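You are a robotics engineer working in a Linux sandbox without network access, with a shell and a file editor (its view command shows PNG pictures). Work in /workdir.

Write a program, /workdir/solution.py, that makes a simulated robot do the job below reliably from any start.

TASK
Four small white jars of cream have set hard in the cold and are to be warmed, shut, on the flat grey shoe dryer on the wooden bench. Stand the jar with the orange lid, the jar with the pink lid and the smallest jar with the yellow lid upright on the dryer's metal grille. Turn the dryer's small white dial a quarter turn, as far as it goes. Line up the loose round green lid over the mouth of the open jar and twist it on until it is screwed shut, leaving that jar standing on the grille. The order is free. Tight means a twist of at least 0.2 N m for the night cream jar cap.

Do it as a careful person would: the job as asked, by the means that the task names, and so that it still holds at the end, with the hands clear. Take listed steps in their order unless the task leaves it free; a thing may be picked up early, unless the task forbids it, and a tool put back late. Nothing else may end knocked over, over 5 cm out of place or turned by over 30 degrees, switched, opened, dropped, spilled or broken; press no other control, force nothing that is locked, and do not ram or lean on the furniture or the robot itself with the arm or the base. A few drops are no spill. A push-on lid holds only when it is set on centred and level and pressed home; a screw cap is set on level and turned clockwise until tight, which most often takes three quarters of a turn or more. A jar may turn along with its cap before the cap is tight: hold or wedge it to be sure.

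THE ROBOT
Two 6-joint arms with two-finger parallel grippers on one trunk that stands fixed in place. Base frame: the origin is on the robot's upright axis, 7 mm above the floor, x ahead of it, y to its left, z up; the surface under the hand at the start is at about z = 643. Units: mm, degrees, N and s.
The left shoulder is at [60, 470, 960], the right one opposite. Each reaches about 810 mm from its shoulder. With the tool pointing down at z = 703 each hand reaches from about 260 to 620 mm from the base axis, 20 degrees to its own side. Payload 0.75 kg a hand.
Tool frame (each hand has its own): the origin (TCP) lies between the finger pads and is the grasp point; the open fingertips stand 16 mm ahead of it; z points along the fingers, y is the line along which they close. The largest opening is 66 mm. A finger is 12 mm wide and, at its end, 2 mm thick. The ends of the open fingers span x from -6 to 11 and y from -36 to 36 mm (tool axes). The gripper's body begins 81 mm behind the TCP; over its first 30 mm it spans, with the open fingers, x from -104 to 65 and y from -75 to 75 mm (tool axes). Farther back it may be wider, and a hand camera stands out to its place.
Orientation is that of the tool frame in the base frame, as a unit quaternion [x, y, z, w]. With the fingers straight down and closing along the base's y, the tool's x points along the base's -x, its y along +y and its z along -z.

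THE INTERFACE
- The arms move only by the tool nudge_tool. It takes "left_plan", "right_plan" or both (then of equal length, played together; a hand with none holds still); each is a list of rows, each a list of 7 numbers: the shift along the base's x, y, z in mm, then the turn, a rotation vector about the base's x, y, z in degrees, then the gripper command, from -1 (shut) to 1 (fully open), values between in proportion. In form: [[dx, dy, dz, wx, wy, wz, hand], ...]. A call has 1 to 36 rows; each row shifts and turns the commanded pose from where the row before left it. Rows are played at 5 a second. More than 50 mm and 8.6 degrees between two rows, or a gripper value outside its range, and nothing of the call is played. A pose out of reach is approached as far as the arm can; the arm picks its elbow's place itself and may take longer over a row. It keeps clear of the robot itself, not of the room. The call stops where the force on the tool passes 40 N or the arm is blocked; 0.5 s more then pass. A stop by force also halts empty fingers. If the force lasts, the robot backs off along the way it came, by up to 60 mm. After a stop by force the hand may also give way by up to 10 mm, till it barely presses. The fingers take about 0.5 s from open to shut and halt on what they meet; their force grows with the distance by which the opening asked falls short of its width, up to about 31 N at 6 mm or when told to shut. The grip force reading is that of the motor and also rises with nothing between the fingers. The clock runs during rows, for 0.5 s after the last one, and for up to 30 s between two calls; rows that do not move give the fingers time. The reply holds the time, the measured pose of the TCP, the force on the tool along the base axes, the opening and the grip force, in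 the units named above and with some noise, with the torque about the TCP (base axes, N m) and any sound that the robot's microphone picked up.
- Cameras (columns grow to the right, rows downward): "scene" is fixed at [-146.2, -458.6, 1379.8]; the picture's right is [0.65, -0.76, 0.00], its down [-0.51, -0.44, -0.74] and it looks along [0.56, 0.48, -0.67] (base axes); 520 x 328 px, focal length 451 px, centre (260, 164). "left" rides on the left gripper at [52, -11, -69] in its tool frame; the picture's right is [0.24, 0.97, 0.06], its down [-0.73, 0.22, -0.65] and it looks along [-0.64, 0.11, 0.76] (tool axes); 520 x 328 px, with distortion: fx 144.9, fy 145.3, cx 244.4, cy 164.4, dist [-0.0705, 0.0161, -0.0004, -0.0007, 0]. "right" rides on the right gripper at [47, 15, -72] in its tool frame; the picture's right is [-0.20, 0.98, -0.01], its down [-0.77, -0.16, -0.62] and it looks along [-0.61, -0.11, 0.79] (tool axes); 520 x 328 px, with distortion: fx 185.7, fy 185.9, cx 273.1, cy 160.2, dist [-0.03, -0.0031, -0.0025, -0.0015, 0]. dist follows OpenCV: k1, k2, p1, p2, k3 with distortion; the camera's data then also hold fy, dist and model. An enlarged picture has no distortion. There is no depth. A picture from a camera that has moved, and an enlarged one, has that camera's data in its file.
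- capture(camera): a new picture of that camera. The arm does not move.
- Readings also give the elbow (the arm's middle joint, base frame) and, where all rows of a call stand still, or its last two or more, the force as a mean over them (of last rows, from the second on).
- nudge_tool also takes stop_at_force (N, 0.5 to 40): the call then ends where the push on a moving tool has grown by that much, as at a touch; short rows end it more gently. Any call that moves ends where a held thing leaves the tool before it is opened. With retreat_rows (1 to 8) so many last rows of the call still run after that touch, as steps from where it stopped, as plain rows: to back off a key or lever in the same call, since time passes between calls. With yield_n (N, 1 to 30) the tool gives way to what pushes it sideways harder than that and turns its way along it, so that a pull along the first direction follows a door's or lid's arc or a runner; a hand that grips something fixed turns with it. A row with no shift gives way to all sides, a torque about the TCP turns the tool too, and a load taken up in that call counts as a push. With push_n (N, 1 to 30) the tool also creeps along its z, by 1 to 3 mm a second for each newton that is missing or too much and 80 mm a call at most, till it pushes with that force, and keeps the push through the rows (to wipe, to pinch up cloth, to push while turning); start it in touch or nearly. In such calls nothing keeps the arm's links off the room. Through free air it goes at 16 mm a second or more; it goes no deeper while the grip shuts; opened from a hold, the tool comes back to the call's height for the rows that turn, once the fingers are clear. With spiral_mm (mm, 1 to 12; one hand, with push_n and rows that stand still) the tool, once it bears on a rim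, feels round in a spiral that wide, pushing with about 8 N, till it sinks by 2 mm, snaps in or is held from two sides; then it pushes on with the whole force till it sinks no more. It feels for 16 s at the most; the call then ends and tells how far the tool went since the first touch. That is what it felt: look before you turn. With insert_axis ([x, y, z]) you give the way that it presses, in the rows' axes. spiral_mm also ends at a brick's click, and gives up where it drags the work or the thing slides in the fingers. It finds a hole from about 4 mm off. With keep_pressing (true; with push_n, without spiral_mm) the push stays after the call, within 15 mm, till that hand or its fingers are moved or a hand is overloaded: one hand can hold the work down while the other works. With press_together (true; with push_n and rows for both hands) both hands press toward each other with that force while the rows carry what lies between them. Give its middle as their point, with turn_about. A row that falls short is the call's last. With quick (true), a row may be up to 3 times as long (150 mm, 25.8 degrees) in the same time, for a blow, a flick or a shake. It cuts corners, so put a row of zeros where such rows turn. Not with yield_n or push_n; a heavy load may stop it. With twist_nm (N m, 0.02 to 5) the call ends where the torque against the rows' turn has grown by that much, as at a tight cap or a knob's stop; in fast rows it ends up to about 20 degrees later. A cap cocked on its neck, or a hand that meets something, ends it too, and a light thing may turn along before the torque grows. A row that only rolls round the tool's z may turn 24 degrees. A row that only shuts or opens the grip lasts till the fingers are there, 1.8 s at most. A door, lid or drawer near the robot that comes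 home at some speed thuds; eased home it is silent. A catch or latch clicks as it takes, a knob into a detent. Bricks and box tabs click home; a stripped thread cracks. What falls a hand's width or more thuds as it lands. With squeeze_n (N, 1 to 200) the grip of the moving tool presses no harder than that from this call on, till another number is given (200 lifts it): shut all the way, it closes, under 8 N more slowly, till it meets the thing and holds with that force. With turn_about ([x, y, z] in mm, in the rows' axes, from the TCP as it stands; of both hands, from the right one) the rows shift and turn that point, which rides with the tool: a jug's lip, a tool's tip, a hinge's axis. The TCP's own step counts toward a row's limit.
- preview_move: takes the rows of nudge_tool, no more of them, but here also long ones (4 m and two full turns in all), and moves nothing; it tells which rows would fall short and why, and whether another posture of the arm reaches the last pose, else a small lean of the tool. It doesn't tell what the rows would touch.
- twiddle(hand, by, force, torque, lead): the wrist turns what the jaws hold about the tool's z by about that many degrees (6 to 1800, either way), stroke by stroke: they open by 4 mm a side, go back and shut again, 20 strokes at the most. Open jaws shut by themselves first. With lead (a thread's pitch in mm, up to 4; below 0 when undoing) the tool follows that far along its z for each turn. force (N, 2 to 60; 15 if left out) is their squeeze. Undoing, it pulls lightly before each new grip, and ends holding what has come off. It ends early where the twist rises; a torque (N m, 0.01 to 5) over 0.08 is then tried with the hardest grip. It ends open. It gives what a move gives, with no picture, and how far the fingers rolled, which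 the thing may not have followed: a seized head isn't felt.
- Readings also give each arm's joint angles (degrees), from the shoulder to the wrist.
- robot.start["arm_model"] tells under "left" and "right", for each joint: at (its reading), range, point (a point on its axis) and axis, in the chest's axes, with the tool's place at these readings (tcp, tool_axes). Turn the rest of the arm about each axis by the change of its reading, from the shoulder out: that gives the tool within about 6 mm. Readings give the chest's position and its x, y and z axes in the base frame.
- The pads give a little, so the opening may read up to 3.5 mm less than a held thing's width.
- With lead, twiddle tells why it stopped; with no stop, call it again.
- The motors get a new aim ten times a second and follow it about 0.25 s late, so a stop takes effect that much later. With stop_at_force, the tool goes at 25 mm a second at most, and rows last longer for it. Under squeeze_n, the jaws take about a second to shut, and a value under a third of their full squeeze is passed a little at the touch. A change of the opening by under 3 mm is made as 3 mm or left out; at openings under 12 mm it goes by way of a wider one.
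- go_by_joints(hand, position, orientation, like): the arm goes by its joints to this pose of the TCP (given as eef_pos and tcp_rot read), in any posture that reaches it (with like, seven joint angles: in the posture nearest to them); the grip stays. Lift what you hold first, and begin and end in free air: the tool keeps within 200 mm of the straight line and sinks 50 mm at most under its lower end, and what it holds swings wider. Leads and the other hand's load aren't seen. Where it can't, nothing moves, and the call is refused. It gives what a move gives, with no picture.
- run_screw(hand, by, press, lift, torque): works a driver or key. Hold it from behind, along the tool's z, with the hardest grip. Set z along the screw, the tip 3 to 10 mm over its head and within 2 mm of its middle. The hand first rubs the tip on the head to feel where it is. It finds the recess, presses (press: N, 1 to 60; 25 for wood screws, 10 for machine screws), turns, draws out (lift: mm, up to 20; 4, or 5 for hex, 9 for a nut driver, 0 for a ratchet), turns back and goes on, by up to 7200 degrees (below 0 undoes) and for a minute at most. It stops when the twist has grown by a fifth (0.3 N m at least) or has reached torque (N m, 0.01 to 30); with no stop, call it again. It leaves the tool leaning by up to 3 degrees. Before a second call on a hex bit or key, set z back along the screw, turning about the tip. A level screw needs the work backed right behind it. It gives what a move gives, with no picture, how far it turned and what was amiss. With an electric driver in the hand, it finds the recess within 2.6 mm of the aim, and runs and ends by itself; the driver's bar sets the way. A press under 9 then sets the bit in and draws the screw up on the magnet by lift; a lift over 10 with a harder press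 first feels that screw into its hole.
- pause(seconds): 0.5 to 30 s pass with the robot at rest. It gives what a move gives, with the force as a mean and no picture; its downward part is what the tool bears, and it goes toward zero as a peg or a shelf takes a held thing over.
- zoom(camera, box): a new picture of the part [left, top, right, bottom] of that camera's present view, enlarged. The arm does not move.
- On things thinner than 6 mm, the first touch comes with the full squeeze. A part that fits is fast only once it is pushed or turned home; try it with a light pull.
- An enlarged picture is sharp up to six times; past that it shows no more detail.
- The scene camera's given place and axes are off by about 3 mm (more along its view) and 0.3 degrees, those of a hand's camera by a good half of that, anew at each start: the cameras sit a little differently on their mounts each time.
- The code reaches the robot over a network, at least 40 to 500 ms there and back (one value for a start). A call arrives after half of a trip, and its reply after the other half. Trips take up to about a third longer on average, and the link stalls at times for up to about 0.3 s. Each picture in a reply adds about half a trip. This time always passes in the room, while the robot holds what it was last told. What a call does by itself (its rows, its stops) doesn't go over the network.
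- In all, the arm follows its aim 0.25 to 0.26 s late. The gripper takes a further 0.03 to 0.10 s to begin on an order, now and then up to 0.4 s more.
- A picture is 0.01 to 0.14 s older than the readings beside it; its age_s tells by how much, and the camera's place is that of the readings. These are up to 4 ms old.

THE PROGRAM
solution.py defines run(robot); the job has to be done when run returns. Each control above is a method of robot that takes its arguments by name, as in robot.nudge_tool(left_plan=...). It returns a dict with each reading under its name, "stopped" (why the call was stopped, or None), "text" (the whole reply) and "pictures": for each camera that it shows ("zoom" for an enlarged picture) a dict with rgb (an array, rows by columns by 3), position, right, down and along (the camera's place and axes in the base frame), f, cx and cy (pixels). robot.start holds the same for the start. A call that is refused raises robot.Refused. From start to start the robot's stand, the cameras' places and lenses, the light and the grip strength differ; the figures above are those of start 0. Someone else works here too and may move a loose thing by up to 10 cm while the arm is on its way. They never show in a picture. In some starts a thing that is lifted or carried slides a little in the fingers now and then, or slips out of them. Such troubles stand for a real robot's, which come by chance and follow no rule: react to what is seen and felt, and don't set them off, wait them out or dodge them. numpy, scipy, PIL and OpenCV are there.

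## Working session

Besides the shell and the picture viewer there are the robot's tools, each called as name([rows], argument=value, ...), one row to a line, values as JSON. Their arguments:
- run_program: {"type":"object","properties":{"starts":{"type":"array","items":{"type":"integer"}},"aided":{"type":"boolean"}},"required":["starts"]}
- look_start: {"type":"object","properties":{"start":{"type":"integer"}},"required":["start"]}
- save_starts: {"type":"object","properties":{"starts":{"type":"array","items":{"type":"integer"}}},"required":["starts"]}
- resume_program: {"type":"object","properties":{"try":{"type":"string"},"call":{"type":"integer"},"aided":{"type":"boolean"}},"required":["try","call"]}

Start 0 reads:
t: 0.0
left_eef_pos: [404.6, 101.8, 888.3]
left_tcp_rot: [0.0, 1.0, 0.007, -0.005]
left_force: [1.0, 0.1, 0.4]
left_moment: [-0.05, -0.01, 0.03]
left_width: 66.0
left_grip_force: 0.0
left_joint angles: [46.9, 34.7, 0.0, 71.7, 0.0, 74.7, 46.9]
left_elbow: [209.8, 310.0, 1173.0]
right_eef_pos: [469.0, -345.2, 879.7]
right_tcp_rot: [-0.001, 1.0, -0.002, -0.007]
right_force: [0.0, -0.7, -0.3]
right_moment: [0.01, 0.04, 0.02]
right_width: 66.0
right_grip_force: 0.0
right_joint angles: [16.9, 21.3, 0.0, 96.2, 0.1, 63.4, 16.7]
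right_elbow: [216.9, -422.1, 1217.9]
chest position: [0.1, -0.1, 959.9]
chest axes: [[1.0, 0.0, 0.0], [0.0, 1.0, 0.0], [0.0, 0.0, 1.0]]
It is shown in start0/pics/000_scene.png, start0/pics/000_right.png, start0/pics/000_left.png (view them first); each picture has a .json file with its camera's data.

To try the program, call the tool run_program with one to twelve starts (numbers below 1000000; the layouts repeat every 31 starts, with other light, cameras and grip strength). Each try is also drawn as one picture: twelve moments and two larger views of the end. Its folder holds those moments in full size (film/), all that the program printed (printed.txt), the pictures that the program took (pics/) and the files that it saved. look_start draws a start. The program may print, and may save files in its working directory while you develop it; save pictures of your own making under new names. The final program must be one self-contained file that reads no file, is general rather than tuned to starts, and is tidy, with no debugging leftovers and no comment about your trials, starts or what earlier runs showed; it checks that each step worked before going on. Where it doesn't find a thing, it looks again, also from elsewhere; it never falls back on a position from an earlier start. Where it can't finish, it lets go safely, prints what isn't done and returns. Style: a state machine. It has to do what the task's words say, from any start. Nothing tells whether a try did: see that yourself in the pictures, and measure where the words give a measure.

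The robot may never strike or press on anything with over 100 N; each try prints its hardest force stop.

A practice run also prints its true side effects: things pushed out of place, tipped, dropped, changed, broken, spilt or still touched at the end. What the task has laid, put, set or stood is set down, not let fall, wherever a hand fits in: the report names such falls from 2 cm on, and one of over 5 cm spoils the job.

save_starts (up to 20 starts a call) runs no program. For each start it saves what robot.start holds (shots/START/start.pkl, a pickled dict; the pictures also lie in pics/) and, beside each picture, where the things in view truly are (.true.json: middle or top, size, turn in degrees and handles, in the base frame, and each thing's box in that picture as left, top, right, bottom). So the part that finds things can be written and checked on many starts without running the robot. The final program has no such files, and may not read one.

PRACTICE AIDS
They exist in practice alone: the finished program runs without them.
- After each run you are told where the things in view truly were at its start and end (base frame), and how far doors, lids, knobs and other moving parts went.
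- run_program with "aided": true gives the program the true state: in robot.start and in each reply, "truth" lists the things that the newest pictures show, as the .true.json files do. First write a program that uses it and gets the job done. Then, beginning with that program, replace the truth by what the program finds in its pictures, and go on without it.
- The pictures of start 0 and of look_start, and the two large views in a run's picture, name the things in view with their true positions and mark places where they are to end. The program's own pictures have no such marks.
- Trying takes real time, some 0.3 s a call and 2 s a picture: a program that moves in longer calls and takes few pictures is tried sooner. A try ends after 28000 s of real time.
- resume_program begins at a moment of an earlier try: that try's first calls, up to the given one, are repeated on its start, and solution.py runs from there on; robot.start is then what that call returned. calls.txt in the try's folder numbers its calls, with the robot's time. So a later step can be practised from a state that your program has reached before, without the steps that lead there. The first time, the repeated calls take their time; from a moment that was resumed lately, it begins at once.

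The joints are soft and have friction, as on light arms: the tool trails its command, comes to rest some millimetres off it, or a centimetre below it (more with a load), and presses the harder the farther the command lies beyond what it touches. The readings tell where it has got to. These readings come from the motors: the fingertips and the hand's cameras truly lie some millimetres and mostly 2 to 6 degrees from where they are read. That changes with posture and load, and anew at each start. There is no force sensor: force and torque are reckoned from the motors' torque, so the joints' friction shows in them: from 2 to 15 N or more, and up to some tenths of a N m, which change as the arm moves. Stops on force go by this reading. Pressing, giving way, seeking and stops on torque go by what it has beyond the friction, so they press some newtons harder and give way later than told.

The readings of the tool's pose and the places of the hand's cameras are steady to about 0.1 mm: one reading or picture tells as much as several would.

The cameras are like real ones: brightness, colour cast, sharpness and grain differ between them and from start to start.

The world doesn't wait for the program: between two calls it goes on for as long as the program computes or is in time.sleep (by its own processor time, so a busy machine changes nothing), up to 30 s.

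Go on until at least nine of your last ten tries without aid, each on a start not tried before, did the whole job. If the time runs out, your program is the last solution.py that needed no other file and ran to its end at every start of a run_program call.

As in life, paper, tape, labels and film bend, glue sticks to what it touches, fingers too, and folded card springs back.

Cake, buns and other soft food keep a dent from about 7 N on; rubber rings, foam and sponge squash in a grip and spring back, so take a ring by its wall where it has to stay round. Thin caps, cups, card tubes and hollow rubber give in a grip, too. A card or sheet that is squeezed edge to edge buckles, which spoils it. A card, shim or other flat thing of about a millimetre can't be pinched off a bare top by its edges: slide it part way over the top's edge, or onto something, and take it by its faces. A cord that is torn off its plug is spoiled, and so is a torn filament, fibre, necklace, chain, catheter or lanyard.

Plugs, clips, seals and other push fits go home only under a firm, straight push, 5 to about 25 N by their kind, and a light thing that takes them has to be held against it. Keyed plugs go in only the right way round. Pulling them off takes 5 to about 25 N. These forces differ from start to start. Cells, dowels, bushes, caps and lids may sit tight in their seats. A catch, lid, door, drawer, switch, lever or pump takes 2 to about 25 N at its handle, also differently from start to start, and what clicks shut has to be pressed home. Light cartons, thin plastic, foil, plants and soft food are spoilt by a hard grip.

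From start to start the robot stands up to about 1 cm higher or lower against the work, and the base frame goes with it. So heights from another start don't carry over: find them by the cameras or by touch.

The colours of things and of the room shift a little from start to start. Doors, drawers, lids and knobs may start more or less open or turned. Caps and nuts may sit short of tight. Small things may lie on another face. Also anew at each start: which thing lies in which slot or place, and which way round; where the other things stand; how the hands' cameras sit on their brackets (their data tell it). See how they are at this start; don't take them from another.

```bash
cd /workdir; ls -laR . | head -50; cat start0/pics/*.json; nproc; python3 -c "import cv2, scipy, numpy, sys; print(cv2.__version__, scipy.__version__, numpy.__version__, sys.version)"
```

```text
.:
total 16
drwxr-xr-x  4 agent agent 4096 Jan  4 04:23 .
drwxr-xr-x 22 root  root  4096 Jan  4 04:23 ..
drwxr-xr-x  2 agent agent 4096 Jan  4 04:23 pics
drwxr-xr-x  3 agent agent 4096 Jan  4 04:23 start0

./pics:
total 8
drwxr-xr-x 2 agent agent 4096 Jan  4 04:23 .
drwxr-xr-x 4 agent agent 4096 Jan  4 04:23 ..

./start0:
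total 12
drwxr-xr-x 3 agent agent 4096 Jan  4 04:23 .
drwxr-xr-x 4 agent agent 4096 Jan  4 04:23 ..
drwxr-xr-x 2 agent agent 4096 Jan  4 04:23 pics

./start0/pics:
total 768
drwxr-xr-x 2 agent agent   4096 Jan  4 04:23 .
drwxr-xr-x 3 agent agent   4096 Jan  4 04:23 ..
-rw-r--r-- 1 agent agent    275 Jan  1  1970 000_left.json
-rw-r--r-- 1 agent agent 262800 Jan  1  1970 000_left.png
-rw-r--r-- 1 agent agent    274 Jan  1  1970 000_right.json
-rw-r--r-- 1 agent agent 245103 Jan  1  1970 000_right.png
-rw-r--r-- 1 agent agent    198 Jan  1  1970 000_scene.json
-rw-r--r-- 1 agent agent 250799 Jan  1  1970 000_scene.png
{"position": [351.9, 91.0, 957.9], "right": [-0.2409, 0.9696, -0.0421], "down": [0.7342, 0.2104, 0.6456], "along": [0.6348, 0.1246, -0.7625], "f": 144.9, "cx": 244.4, "cy": 164.4, "fy": 145.3, "dist": [-0.0705, 0.0161, -0.0004, -0.0007, 0], "model": "radial", "age_s": 0.054}{"position": [423.5, -329.8, 952.2], "right": [0.1938, 0.981, 0.004], "down": [0.7801, -0.1566, 0.6057], "along": [0.5948, -0.1142, -0.7957], "f": 185.7, "cx": 273.1, "cy": 160.2, "fy": 185.9, "dist": [-0.03, -0.0031, -0.0025, -0.0015, 0], "model": "radial", "age_s": 0.037}{"position": [-146.2, -458.6, 1379.8], "right": [0.6461, -0.7632, 0.0], "down": [-0.5145, -0.4355, -0.7386], "along": [0.5638, 0.4772, -0.6741], "f": 450.6, "cx": 260.0, "cy": 164.0, "age_s": 0.069}2
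4.12.0 1.16.1 2.3.5 3.13.15 (main, Aug  5 2026, 12:25:43) [GCC 15.3.0]
```

View /workdir/start0/pics/000_scene.png

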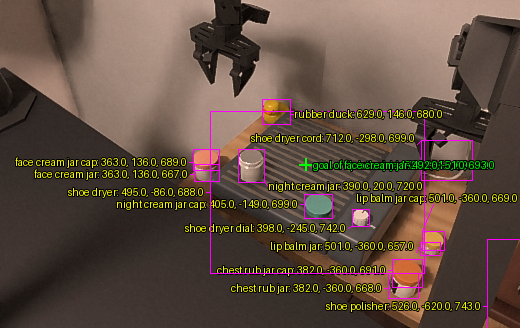

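View /workdir/start0/pics/000_right.png

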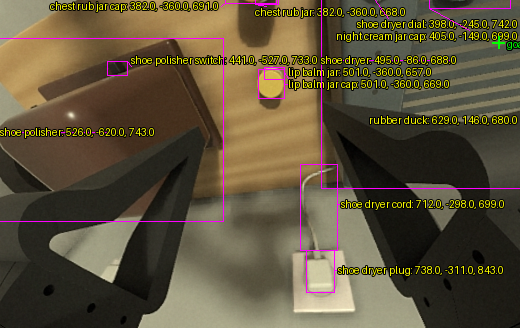

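View /workdir/start0/pics/000_left.png

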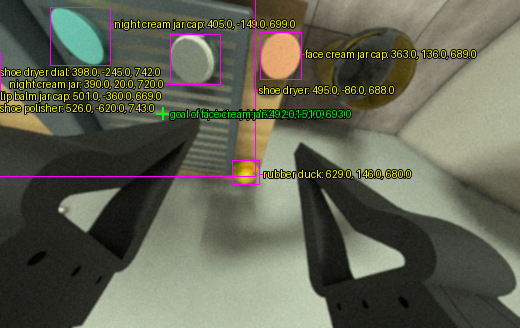

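save_starts(starts=[0,1,2,3,4,5,6,7,8,9,10,11,12,13,14,15,16,17,18,19])

```text
shots/0: start.pkl, pics/000_scene.true.json, pics/000_right.true.json, pics/000_left.true.json
shots/1: start.pkl, pics/000_scene.true.json, pics/000_right.true.json, pics/000_left.true.json
shots/2: start.pkl, pics/000_scene.true.json, pics/000_right.true.json, pics/000_left.true.json
shots/3: start.pkl, pics/000_scene.true.json, pics/000_right.true.json, pics/000_left.true.json
shots/4: start.pkl, pics/000_scene.true.json, pics/000_right.true.json, pics/000_left.true.json
shots/5: start.pkl, pics/000_scene.true.json, pics/000_right.true.json, pics/000_left.true.json
shots/6: start.pkl, pics/000_scene.true.json, pics/000_right.true.json, pics/000_left.true.json
shots/7: start.pkl, pics/000_scene.true.json, pics/000_right.true.json, pics/000_left.true.json
shots/8: start.pkl, pics/000_scene.true.json, pics/000_right.true.json, pics/000_left.true.json
shots/9: start.pkl, pics/000_scene.true.json, pics/000_right.true.json, pics/000_left.true.json
shots/10: start.pkl, pics/000_scene.true.json, pics/000_right.true.json, pics/000_left.true.json
shots/11: start.pkl, pics/000_scene.true.json, pics/000_right.true.json, pics/000_left.true.json
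shots/12: start.pkl, pics/000_scene.true.json, pics/000_right.true.json, pics/000_left.true.json
shots/13: start.pkl, pics/000_scene.true.json, pics/000_right.true.json, pics/000_left.true.json
shots/14: start.pkl, pics/000_scene.true.json, pics/000_right.true.json, pics/000_left.true.json
shots/15: start.pkl, pics/000_scene.true.json, pics/000_right.true.json, pics/000_left.true.json
shots/16: start.pkl, pics/000_scene.true.json, pics/000_right.true.json, pics/000_left.true.json
shots/17: start.pkl, pics/000_scene.true.json, pics/000_right.true.json, pics/000_left.true.json
shots/18: start.pkl, pics/000_scene.true.json, pics/000_right.true.json, pics/000_left.true.json
shots/19: start.pkl, pics/000_scene.true.json, pics/000_right.true.json, pics/000_left.true.json
```

look_start(start=1)

```text
t: 0.0
left_eef_pos: [414.1, 54.3, 904.4]
left_tcp_rot: [0.0, 1.0, 0.006, -0.006]
left_force: [-0.5, 0.6, 0.1]
left_moment: [0.03, 0.02, 0.02]
left_width: 66.0
left_grip_force: 0.0
left_joint angles: [49.5, 43.9, 0.0, 52.0, 0.1, 85.1, 49.5]
left_elbow: [223.1, 279.1, 1135.1]
right_eef_pos: [375.7, -279.6, 889.2]
right_tcp_rot: [-0.001, 1.0, -0.005, -0.007]
right_force: [-0.2, -0.2, 0.0]
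right_moment: [0.01, -0.05, 0.0]
right_width: 66.0
right_grip_force: 0.0
right_joint angles: [31.2, 10.9, 0.0, 110.0, -0.1, 60.1, 31.1]
right_elbow: [159.1, -410.0, 1242.9]
chest position: [0.0, -0.1, 960.0]
chest axes: [[1.0, 0.0, 0.0], [0.0, 1.0, 0.0], [0.0, 0.0, 1.0]]
pictures: runs/002_start1/pics/000_scene.png, runs/002_start1/pics/000_right.png, runs/002_start1/pics/000_left.png
```

```bash
cd /workdir; ls shots/0 shots/0/pics; cat shots/0/pics/000_scene.true.json; python3 -c "
import pickle
d=pickle.load(open('shots/0/start.pkl','rb'))
for k,v in d.items():
    if k=='pictures':
        for c,p in v.items(): print(c,{a:(b if a!='rgb' else b.shape) for a,b in p.items()})
    else: print(repr(k),v)
"
```

```text
shots/0:
pics
start.pkl

shots/0/pics:
000_left.json
000_left.png
000_left.true.json
000_right.json
000_right.png
000_right.true.json
000_scene.json
000_scene.png
000_scene.true.json
{"time_s": 0.0, "things": [{"name": "chest rub jar", "centre": [382.0, -360.0, 668.0], "size": [48.0, 46.0, 51.0], "yaw": -165.0, "tilt": 0, "foot_top_z": [643.0, 694.0], "box": [388, 273, 418, 298]}, {"name": "shoe dryer grille", "top": [492.0, -51.0, 693.0], "size": [280.0, 300.0], "yaw": -85.0}, {"name": "lip balm jar", "centre": [501.0, -360.0, 657.0], "size": [36.0, 34.0, 29.0], "yaw": -158.0, "tilt": 0, "foot_top_z": [643.0, 672.0], "box": [420, 242, 440, 255]}, {"name": "face cream jar", "centre": [363.0, 136.0, 667.0], "size": [56.0, 53.0, 49.0], "yaw": -175.0, "tilt": 0, "foot_top_z": [643.0, 692.0], "box": [194, 164, 219, 181]}, {"name": "shoe dryer dial", "centre": [398.0, -245.0, 742.0], "handles": [[398.0, -245.0, 744.0]], "moves": "turns", "axis": [0.0, 0.0, -1.0], "pivot": [398.0, -245.0, 733.0], "now": 0.0, "shut_open": [0.0, 90.0], "box": [352, 209, 369, 226]},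 {"name": "night cream jar", "centre": [390.0, 20.0, 720.0], "size": [54.0, 51.0, 54.0], "yaw": -175.0, "tilt": 0, "foot_top_z": [693.0, 747.0], "box": [238, 149, 264, 182]}, {"name": "face cream jar cap", "centre": [363.0, 136.0, 689.0], "size": [58.0, 58.0, 13.0], "yaw": -175.0, "tilt": 0, "foot_top_z": [683.0, 696.0], "box": [193, 149, 219, 170]}, {"name": "chest rub jar cap", "centre": [382.0, -360.0, 691.0], "size": [50.0, 50.0, 13.0], "yaw": -165.0, "tilt": 0, "foot_top_z": [685.0, 698.0], "box": [392, 259, 422, 287]}, {"name": "lip balm jar cap", "centre": [501.0, -360.0, 669.0], "size": [38.0, 38.0, 13.0], "yaw": -158.0, "tilt": 0, "foot_top_z": [663.0, 676.0], "box": [422, 231, 444, 250]}, {"name": "shoe polisher switch", "centre": [441.0, -527.0, 733.0], "handles": [[438.0, -528.0, 733.0]], "moves": "slides", "axis": [0.0, 0.0, 1.0], "now": -0.0, "shut_open": [0.0, 12.0]}, {"name": "shoe dryer plug", "centre": [738.0, -311.0, 843.0], "size": [36.0, 40.0, 43.0], "yaw": -85.0, "tilt": 90, "foot_top_z": [823.0, 863.0]}, {"name": "shoe polisher", "centre": [526.0, -620.0, 743.0], "size": [280.0, 180.0, 200.0], "yaw": -85.0, "tilt": 0, "foot_top_z": [643.0, 843.0], "box": [487, 239, 520, 328]}, {"name": "night cream jar cap", "centre": [405.0, -149.0, 699.0], "size": [56.0, 56.0, 13.0], "yaw": -175.0, "tilt": 0, "foot_top_z": [693.0, 705.0], "box": [304, 194, 332, 218]}, {"name": "shoe dryer cord", "centre": [712.0, -298.0, 699.0], "corners": [[723.0, -328.0, 693.0], [725.0, -327.0, 714.0], [671.0, -222.0, 663.0], [671.0, -222.0, 663.0]], "top_z": 813.0, "box": [421, 140, 472, 180]}, {"name": "shoe dryer", "centre": [495.0, -86.0, 688.0], "size": [370.0, 320.0, 90.0], "yaw": -85.0, "tilt": 0, "foot_top_z": [643.0, 733.0], "box": [210, 111, 424, 273]}, {"name": "rubber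 duck", "centre": [629.0, 146.0, 680.0], "size": [86.0, 68.0, 75.0], "yaw": -175.0, "tilt": 0, "foot_top_z": [643.0, 718.0], "box": [262, 99, 290, 124]}]}'stopped' None
'text' t: 0.0
left_eef_pos: [404.6, 101.8, 888.3]
left_tcp_rot: [0.0, 1.0, 0.007, -0.005]
left_force: [1.0, 0.1, 0.4]
left_moment: [-0.05, -0.01, 0.03]
left_width: 66.0
left_grip_force: 0.0
left_joint angles: [46.9, 34.7, 0.0, 71.7, 0.0, 74.7, 46.9]
left_elbow: [209.8, 310.0, 1173.0]
right_eef_pos: [469.0, -345.2, 879.7]
right_tcp_rot: [-0.001, 1.0, -0.002, -0.007]
right_force: [0.0, -0.7, -0.3]
right_moment: [0.01, 0.04, 0.02]
right_width: 66.0
right_grip_force: 0.0
right_joint angles: [16.9, 21.3, 0.0, 96.2, 0.1, 63.4, 16.7]
right_elbow: [216.9, -422.1, 1217.9]
chest position: [0.1, -0.1, 959.9]
chest axes: [[1.0, 0.0, 0.0], [0.0, 1.0, 0.0], [0.0, 0.0, 1.0]]
't' 0.0
'left_eef_pos' [404.6, 101.8, 888.3]
'left_tcp_rot' [0.0, 1.0, 0.007, -0.005]
'left_force' [1.0, 0.1, 0.4]
'left_moment' [-0.05, -0.01, 0.03]
'left_width' 66.0
'left_grip_force' 0.0
'left_joint angles' [46.9, 34.7, 0.0, 71.7, 0.0, 74.7, 46.9]
'left_elbow' [209.8, 310.0, 1173.0]
'right_eef_pos' [469.0, -345.2, 879.7]
'right_tcp_rot' [-0.001, 1.0, -0.002, -0.007]
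'right_force' [0.0, -0.7, -0.3]
'right_moment' [0.01, 0.04, 0.02]
'right_width' 66.0
'right_grip_force' 0.0
'right_joint angles' [16.9, 21.3, 0.0, 96.2, 0.1, 63.4, 16.7]
'right_elbow' [216.9, -422.1, 1217.9]
'chest position' [0.1, -0.1, 959.9]
'chest axes' [[1.0, 0.0, 0.0], [0.0, 1.0, 0.0], [0.0, 0.0, 1.0]]
scene {'position': array([-146.2, -458.6, 1379.8]), 'right': array([ 0.6461, -0.7632,  0.    ]), 'down': array([-0.5145, -0.4355, -0.7386]), 'along': array([ 0.5638,  0.4772, -0.6741]), 'f': 450.6, 'cx': 260.0, 'cy': 164.0, 'age_s': 0.069, 'rgb': (328, 520, 3)}
right {'position': array([ 423.5, -329.8,  952.2]), 'right': array([0.1938, 0.981 , 0.004 ]), 'down': array([ 0.7801, -0.1566,  0.6057]), 'along': array([ 0.5948, -0.1142, -0.7957]), 'f': 185.7, 'cx': 273.1, 'cy': 160.2, 'fy': 185.9, 'dist': array([-0.03  , -0.0031, -0.0025, -0.0015,  0.    ]), 'model': 'radial', 'age_s': 0.037, 'rgb': (328, 520, 3)}
left {'position': array([351.9,  91. , 957.9]), 'right': array([-0.2409,  0.9696, -0.0421]), 'down': array([0.7342, 0.2104, 0.6456]), 'along': array([ 0.6348,  0.1246, -0.7625]), 'f': 144.9, 'cx': 244.4, 'cy': 164.4, 'fy': 145.3, 'dist': array([-0.0705,  0.0161, -0.0004, -0.0007,  0.    ]), 'model': 'radial', 'age_s': 0.054, 'rgb': (328, 520, 3)}
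'arm_model' {'left': {'at': [46.91, 34.7, 0.0, 71.65, -0.03, 74.67, 46.87], 'range': [[-175.0, 175.0], [-104.0, 70.0], [0.0, 0.0], [2.0, 178.0], [-175.0, 175.0], [-105.0, 126.0], [-175.0, 175.0]], 'point': [[60.0, 470.0, -48.1], [60.0, 470.0, 0.0], [60.0, 470.0, 0.0], [210.1, 309.5, 212.7], [341.3, 169.4, 156.4], [406.8, 99.3, 128.2], [405.6, 100.7, 23.5]], 'axis': [[0.0, 0.0, -1.0], [0.7302, 0.6832, 0.0], [0.0, 0.0, 0.0], [0.7302, 0.6832, 0.0], [-0.6556, 0.7007, 0.2816], [0.7303, 0.6831, 0.0005], [0.0119, -0.0134, 0.9998]], 'slides': [False, False, False, False, False, False, False], 'tcp': [404.5, 102.0, -71.5], 'tool_axes': [[-0.9999, -0.0002, 0.0111], [0.0, 0.9999, 0.0134], [-0.0111, 0.0134, -0.9998]]}, 'right': {'at': [16.92, 21.3, 0.0, 96.18, 0.12, 63.41, 16.75], 'range': [[-175.0, 175.0], [-104.0, 70.0], [0.0, 0.0], [2.0, 178.0], [-175.0, 175.0], [-105.0, 126.0], [-175.0, 175.0]], 'point': [[60.0, -470.0, -48.0], [60.0, -470.0, 0.0], [60.0, -470.0, 0.0], [217.4, -422.1, 257.9], [387.1, -370.5, 165.6], [472.0, -344.7, 119.4], [470.4, -345.0, 14.7]], 'axis': [[0.0, 0.0, 1.0], [-0.291, 0.9567, 0.0], [0.0, 0.0, 0.0], [-0.291, 0.9567, 0.0], [0.8488, 0.2582, -0.4615], [-0.2901, 0.957, 0.0018], [-0.0155, -0.0028, -0.9999]], 'slides': [False, False, False, False, False, False, False], 'tcp': [469.0, -345.2, -80.3], 'tool_axes': [[-0.9999, -0.0012, 0.0147], [-0.0013, 1.0, -0.0028], [-0.0147, -0.0028, -0.9999]]}}
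```

save_starts(starts=[20,21,22,23,24,25,26,27,28,29,30,31,32,33,34,35,36,37,38,39])

```text
shots/20: start.pkl, pics/000_scene.true.json, pics/000_right.true.json, pics/000_left.true.json
shots/21: start.pkl, pics/000_scene.true.json, pics/000_right.true.json, pics/000_left.true.json
shots/22: start.pkl, pics/000_scene.true.json, pics/000_right.true.json, pics/000_left.true.json
shots/23: start.pkl, pics/000_scene.true.json, pics/000_right.true.json, pics/000_left.true.json
shots/24: start.pkl, pics/000_scene.true.json, pics/000_right.true.json, pics/000_left.true.json
shots/25: start.pkl, pics/000_scene.true.json, pics/000_right.true.json, pics/000_left.true.json
shots/26: start.pkl, pics/000_scene.true.json, pics/000_right.true.json, pics/000_left.true.json
shots/27: start.pkl, pics/000_scene.true.json, pics/000_right.true.json, pics/000_left.true.json
shots/28: start.pkl, pics/000_scene.true.json, pics/000_right.true.json, pics/000_left.true.json
shots/29: start.pkl, pics/000_scene.true.json, pics/000_right.true.json, pics/000_left.true.json
shots/30: start.pkl, pics/000_scene.true.json, pics/000_right.true.json, pics/000_left.true.json
shots/31: start.pkl, pics/000_scene.true.json, pics/000_right.true.json, pics/000_left.true.json
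shots/32: start.pkl, pics/000_scene.true.json, pics/000_right.true.json, pics/000_left.true.json
shots/33: start.pkl, pics/000_scene.true.json, pics/000_right.true.json, pics/000_left.true.json
shots/34: start.pkl, pics/000_scene.true.json, pics/000_right.true.json, pics/000_left.true.json
shots/35: start.pkl, pics/000_scene.true.json, pics/000_right.true.json, pics/000_left.true.json
shots/36: start.pkl, pics/000_scene.true.json, pics/000_right.true.json, pics/000_left.true.json
shots/37: start.pkl, pics/000_scene.true.json, pics/000_right.true.json, pics/000_left.true.json
shots/38: start.pkl, pics/000_scene.true.json, pics/000_right.true.json, pics/000_left.true.json
shots/39: start.pkl, pics/000_scene.true.json, pics/000_right.true.json, pics/000_left.true.json
```

```bash
cd /workdir; mkdir -p tmp; cat > tmp/tab.py <<'E'
import json,glob,pickle,numpy as np
names=set()
for s in range(40):
    T={}
    for c in ['scene','left','right']:
        for t in json.load(open(f'shots/{s}/pics/000_{c}.true.json'))['things']:
            T[t['name']]=t
    d=pickle.load(open(f'shots/{s}/start.pkl','rb'))
    print('==',s,'L',d['left_eef_pos'],'R',d['right_eef_pos'],'cam',d['pictures']['scene']['position'],d['pictures']['scene']['f'])
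    for n in ['shoe dryer','shoe dryer grille','shoe dryer dial','night cream jar','night cream jar cap','face cream jar','face cream jar cap','chest rub jar','chest rub jar cap','lip balm jar','lip balm jar cap']:
        t=T.get(n)
        if t is None: print('   ',n,'MISSING'); continue
        if s<6: print('   ',n,t.get('centre',t.get('top')),t.get('size'),t.get('yaw'),t.get('tilt'),t.get('foot_top_z'),t.get('now'))
    names|=set(T)
print(names)
E
python3 tmp/tab.py
```

```text
== 0 L [404.6, 101.8, 888.3] R [469.0, -345.2, 879.7] cam [-146.2 -458.6 1379.8] 450.6
    shoe dryer [495.0, -86.0, 688.0] [370.0, 320.0, 90.0] -85.0 0 [643.0, 733.0] None
    shoe dryer grille [492.0, -51.0, 693.0] [280.0, 300.0] -85.0 None None None
    shoe dryer dial [398.0, -245.0, 742.0] None None None None 0.0
    night cream jar [390.0, 20.0, 720.0] [54.0, 51.0, 54.0] -175.0 0 [693.0, 747.0] None
    night cream jar cap [405.0, -149.0, 699.0] [56.0, 56.0, 13.0] -175.0 0 [693.0, 705.0] None
    face cream jar [363.0, 136.0, 667.0] [56.0, 53.0, 49.0] -175.0 0 [643.0, 692.0] None
    face cream jar cap [363.0, 136.0, 689.0] [58.0, 58.0, 13.0] -175.0 0 [683.0, 696.0] None
    chest rub jar [382.0, -360.0, 668.0] [48.0, 46.0, 51.0] -165.0 0 [643.0, 694.0] None
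    chest rub jar cap [382.0, -360.0, 691.0] [50.0, 50.0, 13.0] -165.0 0 [685.0, 698.0] None
    lip balm jar [501.0, -360.0, 657.0] [36.0, 34.0, 29.0] -158.0 0 [643.0, 672.0] None
    lip balm jar cap [501.0, -360.0, 669.0] [38.0, 38.0, 13.0] -158.0 0 [663.0, 676.0] None
== 1 L [414.1, 54.3, 904.4] R [375.7, -279.6, 889.2] cam [-221.6 -439.7 1308.8] 450.6
    shoe dryer [496.0, -66.0, 688.0] [370.0, 320.0, 90.0] -83.0 0 [643.0, 733.0] None
    shoe dryer grille [491.0, -31.0, 693.0] [280.0, 300.0] -83.0 None None None
    shoe dryer dial [405.0, -228.0, 742.0] None None None None 0.0
    night cream jar [387.0, 37.0, 720.0] [54.0, 51.0, 54.0] -173.0 0 [693.0, 747.0] None
    night cream jar cap [408.0, -132.0, 699.0] [56.0, 56.0, 13.0] -173.0 0 [693.0, 705.0] None
    face cream jar [341.0, 146.0, 667.0] [56.0, 53.0, 49.0] -166.0 0 [643.0, 692.0] None
    face cream jar cap [341.0, 146.0, 689.0] [58.0, 58.0, 13.0] -166.0 0 [683.0, 696.0] None
    chest rub jar [415.0, -341.0, 668.0] [48.0, 46.0, 51.0] -155.0 0 [643.0, 694.0] None
    chest rub jar cap [415.0, -341.0, 691.0] [50.0, 50.0, 13.0] -155.0 0 [685.0, 698.0] None
    lip balm jar [523.0, -325.0, 657.0] [36.0, 34.0, 29.0] -170.0 0 [643.0, 672.0] None
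    lip balm jar cap [523.0, -325.0, 669.0] [38.0, 38.0, 13.0] -170.0 0 [663.0, 676.0] None
== 2 L [417.2, 15.9, 892.1] R [432.1, -410.4, 914.3] cam [-145.3 -350.6 1486.3] 437.9
    shoe dryer [481.0, -154.0, 687.0] [370.0, 320.0, 90.0] -89.0 0 [642.0, 732.0] None
    shoe dryer grille [480.0, -119.0, 692.0] [280.0, 300.0] -89.0 None None None
    shoe dryer dial [374.0, -307.0, 741.0] None None None None 0.0
    night cream jar [384.0, -41.0, 719.0] [54.0, 51.0, 54.0] -179.0 0 [692.0, 746.0] None
    night cream jar cap [387.0, -211.0, 698.0] [56.0, 56.0, 13.0] -179.0 0 [692.0, 705.0] None
    face cream jar [358.0, 75.0, 667.0] [56.0, 53.0, 49.0] -175.0 0 [642.0, 691.0] None
    face cream jar cap [358.0, 75.0, 689.0] [58.0, 58.0, 13.0] -175.0 0 [682.0, 695.0] None
    chest rub jar [361.0, -437.0, 668.0] [48.0, 46.0, 51.0] -160.0 0 [642.0, 693.0] None
    chest rub jar cap [361.0, -437.0, 691.0] [50.0, 50.0, 13.0] -160.0 0 [684.0, 697.0] None
    lip balm jar [481.0, -418.0, 657.0] [36.0, 34.0, 29.0] -178.0 0 [642.0, 671.0] None
    lip balm jar cap [481.0, -418.0, 669.0] [38.0, 38.0, 13.0] -178.0 0 [662.0, 675.0] None
== 3 L [417.1, 17.4, 887.1] R [339.7, -313.9, 893.1] cam [ 5.0000e-01 -7.5830e+02  1.2879e+03] 410.3
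    shoe dryer [426.0, -121.0, 692.0] [370.0, 320.0, 90.0] -86.0 0 [647.0, 737.0] None
    shoe dryer grille [424.0, -86.0, 697.0] [280.0, 300.0] -86.0 None None None
    shoe dryer dial [325.0, -278.0, 746.0] None None None None 0.0
    night cream jar [324.0, -12.0, 724.0] [54.0, 51.0, 54.0] -176.0 0 [697.0, 751.0] None
    night cream jar cap [334.0, -182.0, 703.0] [56.0, 56.0, 13.0] -176.0 0 [697.0, 709.0] None
    face cream jar [295.0, 100.0, 671.0] [56.0, 53.0, 49.0] 170.0 0 [647.0, 696.0] None
    face cream jar cap [295.0, 100.0, 693.0] [58.0, 58.0, 13.0] 170.0 0 [687.0, 700.0] None
    chest rub jar [319.0, -387.0, 672.0] [48.0, 46.0, 51.0] 173.0 0 [647.0, 698.0] None
    chest rub jar cap [319.0, -387.0, 695.0] [50.0, 50.0, 13.0] 173.0 0 [689.0, 702.0] None
    lip balm jar [422.0, -393.0, 661.0] [36.0, 34.0, 29.0] 167.0 0 [647.0, 676.0] None
    lip balm jar cap [422.0, -393.0, 673.0] [38.0, 38.0, 13.0] 167.0 0 [667.0, 680.0] None
== 4 L [289.1, -13.0, 950.5] R [314.3, -329.1, 948.4] cam [ 328.8 -831.  1313.5] 391.5
    shoe dryer [474.0, -142.0, 689.0] [370.0, 320.0, 90.0] -93.0 0 [644.0, 734.0] None
    shoe dryer grille [476.0, -107.0, 694.0] [280.0, 300.0] -93.0 None None None
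    shoe dryer dial [356.0, -286.0, 743.0] None None None None 0.0
    night cream jar [385.0, -22.0, 721.0] [54.0, 51.0, 54.0] 177.0 0 [694.0, 748.0] None
    night cream jar cap [376.0, -192.0, 700.0] [56.0, 56.0, 13.0] 177.0 0 [694.0, 706.0] None
    face cream jar [362.0, 90.0, 668.0] [56.0, 53.0, 49.0] 160.0 0 [644.0, 693.0] None
    face cream jar cap [362.0, 90.0, 690.0] [58.0, 58.0, 13.0] 160.0 0 [684.0, 697.0] None
    chest rub jar [343.0, -392.0, 669.0] [48.0, 46.0, 51.0] -166.0 0 [644.0, 695.0] None
    chest rub jar cap [343.0, -392.0, 692.0] [50.0, 50.0, 13.0] -166.0 0 [686.0, 699.0] None
    lip balm jar [432.0, -407.0, 658.0] [36.0, 34.0, 29.0] -169.0 0 [644.0, 673.0] None
    lip balm jar cap [432.0, -407.0, 670.0] [38.0, 38.0, 13.0] -169.0 0 [664.0, 677.0] None
== 5 L [383.9, 429.9, 919.6] R [287.1, 28.8, 865.9] cam [ 700.2  -88.3 1483.8] 386.2
    shoe dryer [535.0, 579.0, 703.0] [370.0, 320.0, 90.0] -47.0 0 [658.0, 748.0] None
    shoe dryer grille [511.0, 604.0, 708.0] [280.0, 300.0] -47.0 None None None
    shoe dryer dial [558.0, 394.0, 757.0] None None None None 0.0
    night cream jar [387.0, 597.0, 735.0] [54.0, 51.0, 54.0] -137.0 0 [708.0, 762.0] None
    night cream jar cap [504.0, 474.0, 714.0] [56.0, 56.0, 13.0] -137.0 0 [708.0, 721.0] None
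    face cream jar [304.0, 670.0, 683.0] [56.0, 53.0, 49.0] -146.0 0 [658.0, 707.0] None
    face cream jar cap [304.0, 670.0, 705.0] [58.0, 58.0, 13.0] -146.0 0 [698.0, 711.0] None
    chest rub jar [632.0, 297.0, 684.0] [48.0, 46.0, 51.0] -129.0 0 [658.0, 709.0] None
    chest rub jar cap [632.0, 297.0, 707.0] [50.0, 50.0, 13.0] -129.0 0 [700.0, 713.0] None
    lip balm jar [701.0, 376.0, 673.0] [36.0, 34.0, 29.0] -134.0 0 [658.0, 687.0] None
    lip balm jar cap [701.0, 376.0, 685.0] [38.0, 38.0, 13.0] -134.0 0 [678.0, 691.0] None
== 6 L [284.1, -49.6, 862.3] R [296.3, -463.8, 976.1] cam [ 859.1   93.3 1356.7] 382.4
== 7 L [353.8, 12.2, 996.3] R [319.6, -365.4, 925.9] cam [ 655.2  496.9 1795.4] 450.6
== 8 L [286.9, -30.7, 896.4] R [312.6, -410.7, 989.0] cam [ 957.3   56.1 1377.2] 375.2
    face cream jar cap MISSING
== 9 L [287.4, -26.5, 883.1] R [298.4, -332.3, 922.8] cam [ 636.5  276.4 1494.4] 387.6
== 10 L [289.4, 2.3, 903.0] R [408.4, -439.9, 898.4] cam [ 329.6  368.4 1457.2] 376.6
== 11 L [286.0, -42.1, 941.8] R [188.5, -804.1, 893.8] cam [ 513.   253.5 1617.2] 393.7
    shoe dryer MISSING
    chest rub jar cap MISSING
    lip balm jar cap MISSING
== 12 L [353.8, -11.9, 956.6] R [302.6, -446.2, 914.4] cam [ 248.5 -896.8 1390.8] 360.8
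== 13 L [349.4, 460.1, 983.1] R [287.0, 27.2, 863.7] cam [-317.1  759.1 1420.3] 449.9
== 14 L [413.0, 58.9, 891.9] R [393.4, -328.1, 889.1] cam [-167.3 -359.6 1466. ] 446.3
== 15 L [284.6, -44.9, 879.1] R [330.1, -397.8, 975.4] cam [ -236.6 -1036.5  1509.4] 450.6
== 16 L [288.5, -12.5, 943.1] R [288.6, -336.2, 979.3] cam [ 945.1 -125.1 1495.9] 382.4
    shoe dryer MISSING
    face cream jar cap MISSING
    chest rub jar cap MISSING
    lip balm jar cap MISSING
== 17 L [288.0, -9.9, 859.2] R [331.8, -375.3, 975.5] cam [ 224.7 -901.8 1389. ] 365.8
== 18 L [286.1, -34.5, 853.5] R [322.9, -341.4, 902.7] cam [ -49.9 -784.5 1316. ] 426.6
== 19 L [284.4, -48.1, 859.6] R [248.9, -377.6, 973.5] cam [ 164.  -915.6 1306.3] 385.4
    lip balm jar cap MISSING
== 20 L [284.4, -51.8, 926.7] R [174.1, -809.4, 883.6] cam [ 388.1  378.6 1474.9] 406.1
    lip balm jar MISSING
    lip balm jar cap MISSING
== 21 L [288.2, -22.0, 923.9] R [352.3, -385.6, 892.9] cam [-173.4 -421.2 1422.5] 450.6
== 22 L [289.3, -7.7, 941.3] R [365.8, -428.4, 924.3] cam [ 868.  -177.2 1586.1] 397.1
== 23 L [289.1, -2.7, 937.3] R [319.7, -490.3, 934.0] cam [ 871.8   40.4 1407.8] 387.4
== 24 L [283.2, 59.9, 882.1] R [345.5, -341.4, 913.5] cam [ 1.1000e+00 -6.7430e+02  1.3339e+03] 450.6
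== 25 L [353.9, -5.6, 968.9] R [342.1, -462.9, 896.2] cam [ 195.8 -679.8 1499. ] 361.1
== 26 L [350.4, 49.4, 981.7] R [376.8, -341.7, 964.9] cam [  91.4 -788.1 1231.3] 418.6
== 27 L [353.0, -7.5, 958.2] R [327.5, -394.8, 894.4] cam [ 500.1 -325.6 1695.1] 353.5
== 28 L [285.1, 49.6, 877.0] R [377.3, -295.8, 892.8] cam [  23.1 -711.8 1327.8] 450.6
== 29 L [416.4, 19.5, 871.9] R [372.7, -370.8, 879.9] cam [  59.  -770.6 1334.6] 390.5
== 30 L [354.0, 2.0, 980.3] R [352.7, -293.9, 926.9] cam [  -4.1 -748.5 1256.3] 450.6
== 31 L [347.8, 66.3, 980.9] R [428.8, -286.2, 936.1] cam [ 275.8 -807.9 1264.2] 410.7
== 32 L [349.6, 52.9, 967.7] R [398.8, -299.2, 898.5] cam [ 582.2 -802.7 1770.6] 450.6
== 33 L [288.7, -18.6, 889.6] R [396.7, -404.2, 944.1] cam [ 461.7  447.1 1460.6] 390.4
== 34 L [353.7, 14.1, 984.5] R [289.0, -351.5, 907.9] cam [-168.7 -286.3 1513.3] 443.2
== 35 L [351.4, 41.4, 967.7] R [372.9, -325.8, 934.3] cam [ -44.8 -753.5 1239.4] 450.6
== 36 L [266.0, 381.6, 950.2] R [288.4, 16.1, 902.9] cam [ 384.  -377.9 1773.1] 450.6
    lip balm jar cap MISSING
== 37 L [285.7, -44.5, 922.8] R [331.7, -480.9, 924.6] cam [ 551.1  581.5 1518.7] 450.6
== 38 L [353.6, -17.8, 956.6] R [317.9, -338.1, 962.2] cam [ 395.8 -825.5 1438.5] 361.0
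== 39 L [288.4, -18.9, 930.4] R [335.0, -452.0, 889.0] cam [ 627.6  145.3 1506.3] 391.8
{'polisher brush', 'shoe dryer dial', 'shoe dryer cord', 'face cream jar', 'rubber duck', 'chest rub jar cap', 'shoe polisher switch', 'night cream jar', 'shoe polisher', 'night cream jar cap', 'shoe dryer', 'shoe dryer grille', 'lip balm jar cap', 'chest rub jar', 'face cream jar cap', 'shoe dryer plug', 'lip balm jar'}
```

```bash
cd /workdir; cat > tmp/mont.py <<'E'
import pickle,numpy as np,cv2,sys
def mont(starts,cam,out,cols=3,sc=1):
    ims=[]
    for s in starts:
        d=pickle.load(open(f'shots/{s}/start.pkl','rb'))
        im=cv2.cvtColor(d['pictures'][cam]['rgb'],cv2.COLOR_RGB2BGR)
        im=cv2.resize(im,None,fx=sc,fy=sc,interpolation=cv2.INTER_CUBIC)
        cv2.putText(im,str(s),(5,20),0,0.7,(0,255,0),2)
        ims.append(im)
    while len(ims)%cols: ims.append(np.zeros_like(ims[0]))
    cv2.imwrite(out,np.vstack([np.hstack(ims[i:i+cols]) for i in range(0,len(ims),cols)]))
mont(range(12),'scene','tmp/m0.png')
mont(range(12,24),'scene','tmp/m1.png')
mont(range(24,36),'scene','tmp/m2.png')
mont(range(12),'left','tmp/ml.png')
mont(range(12),'right','tmp/mr.png')
E
python3 tmp/mont.py
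```

```text
(no output)
```

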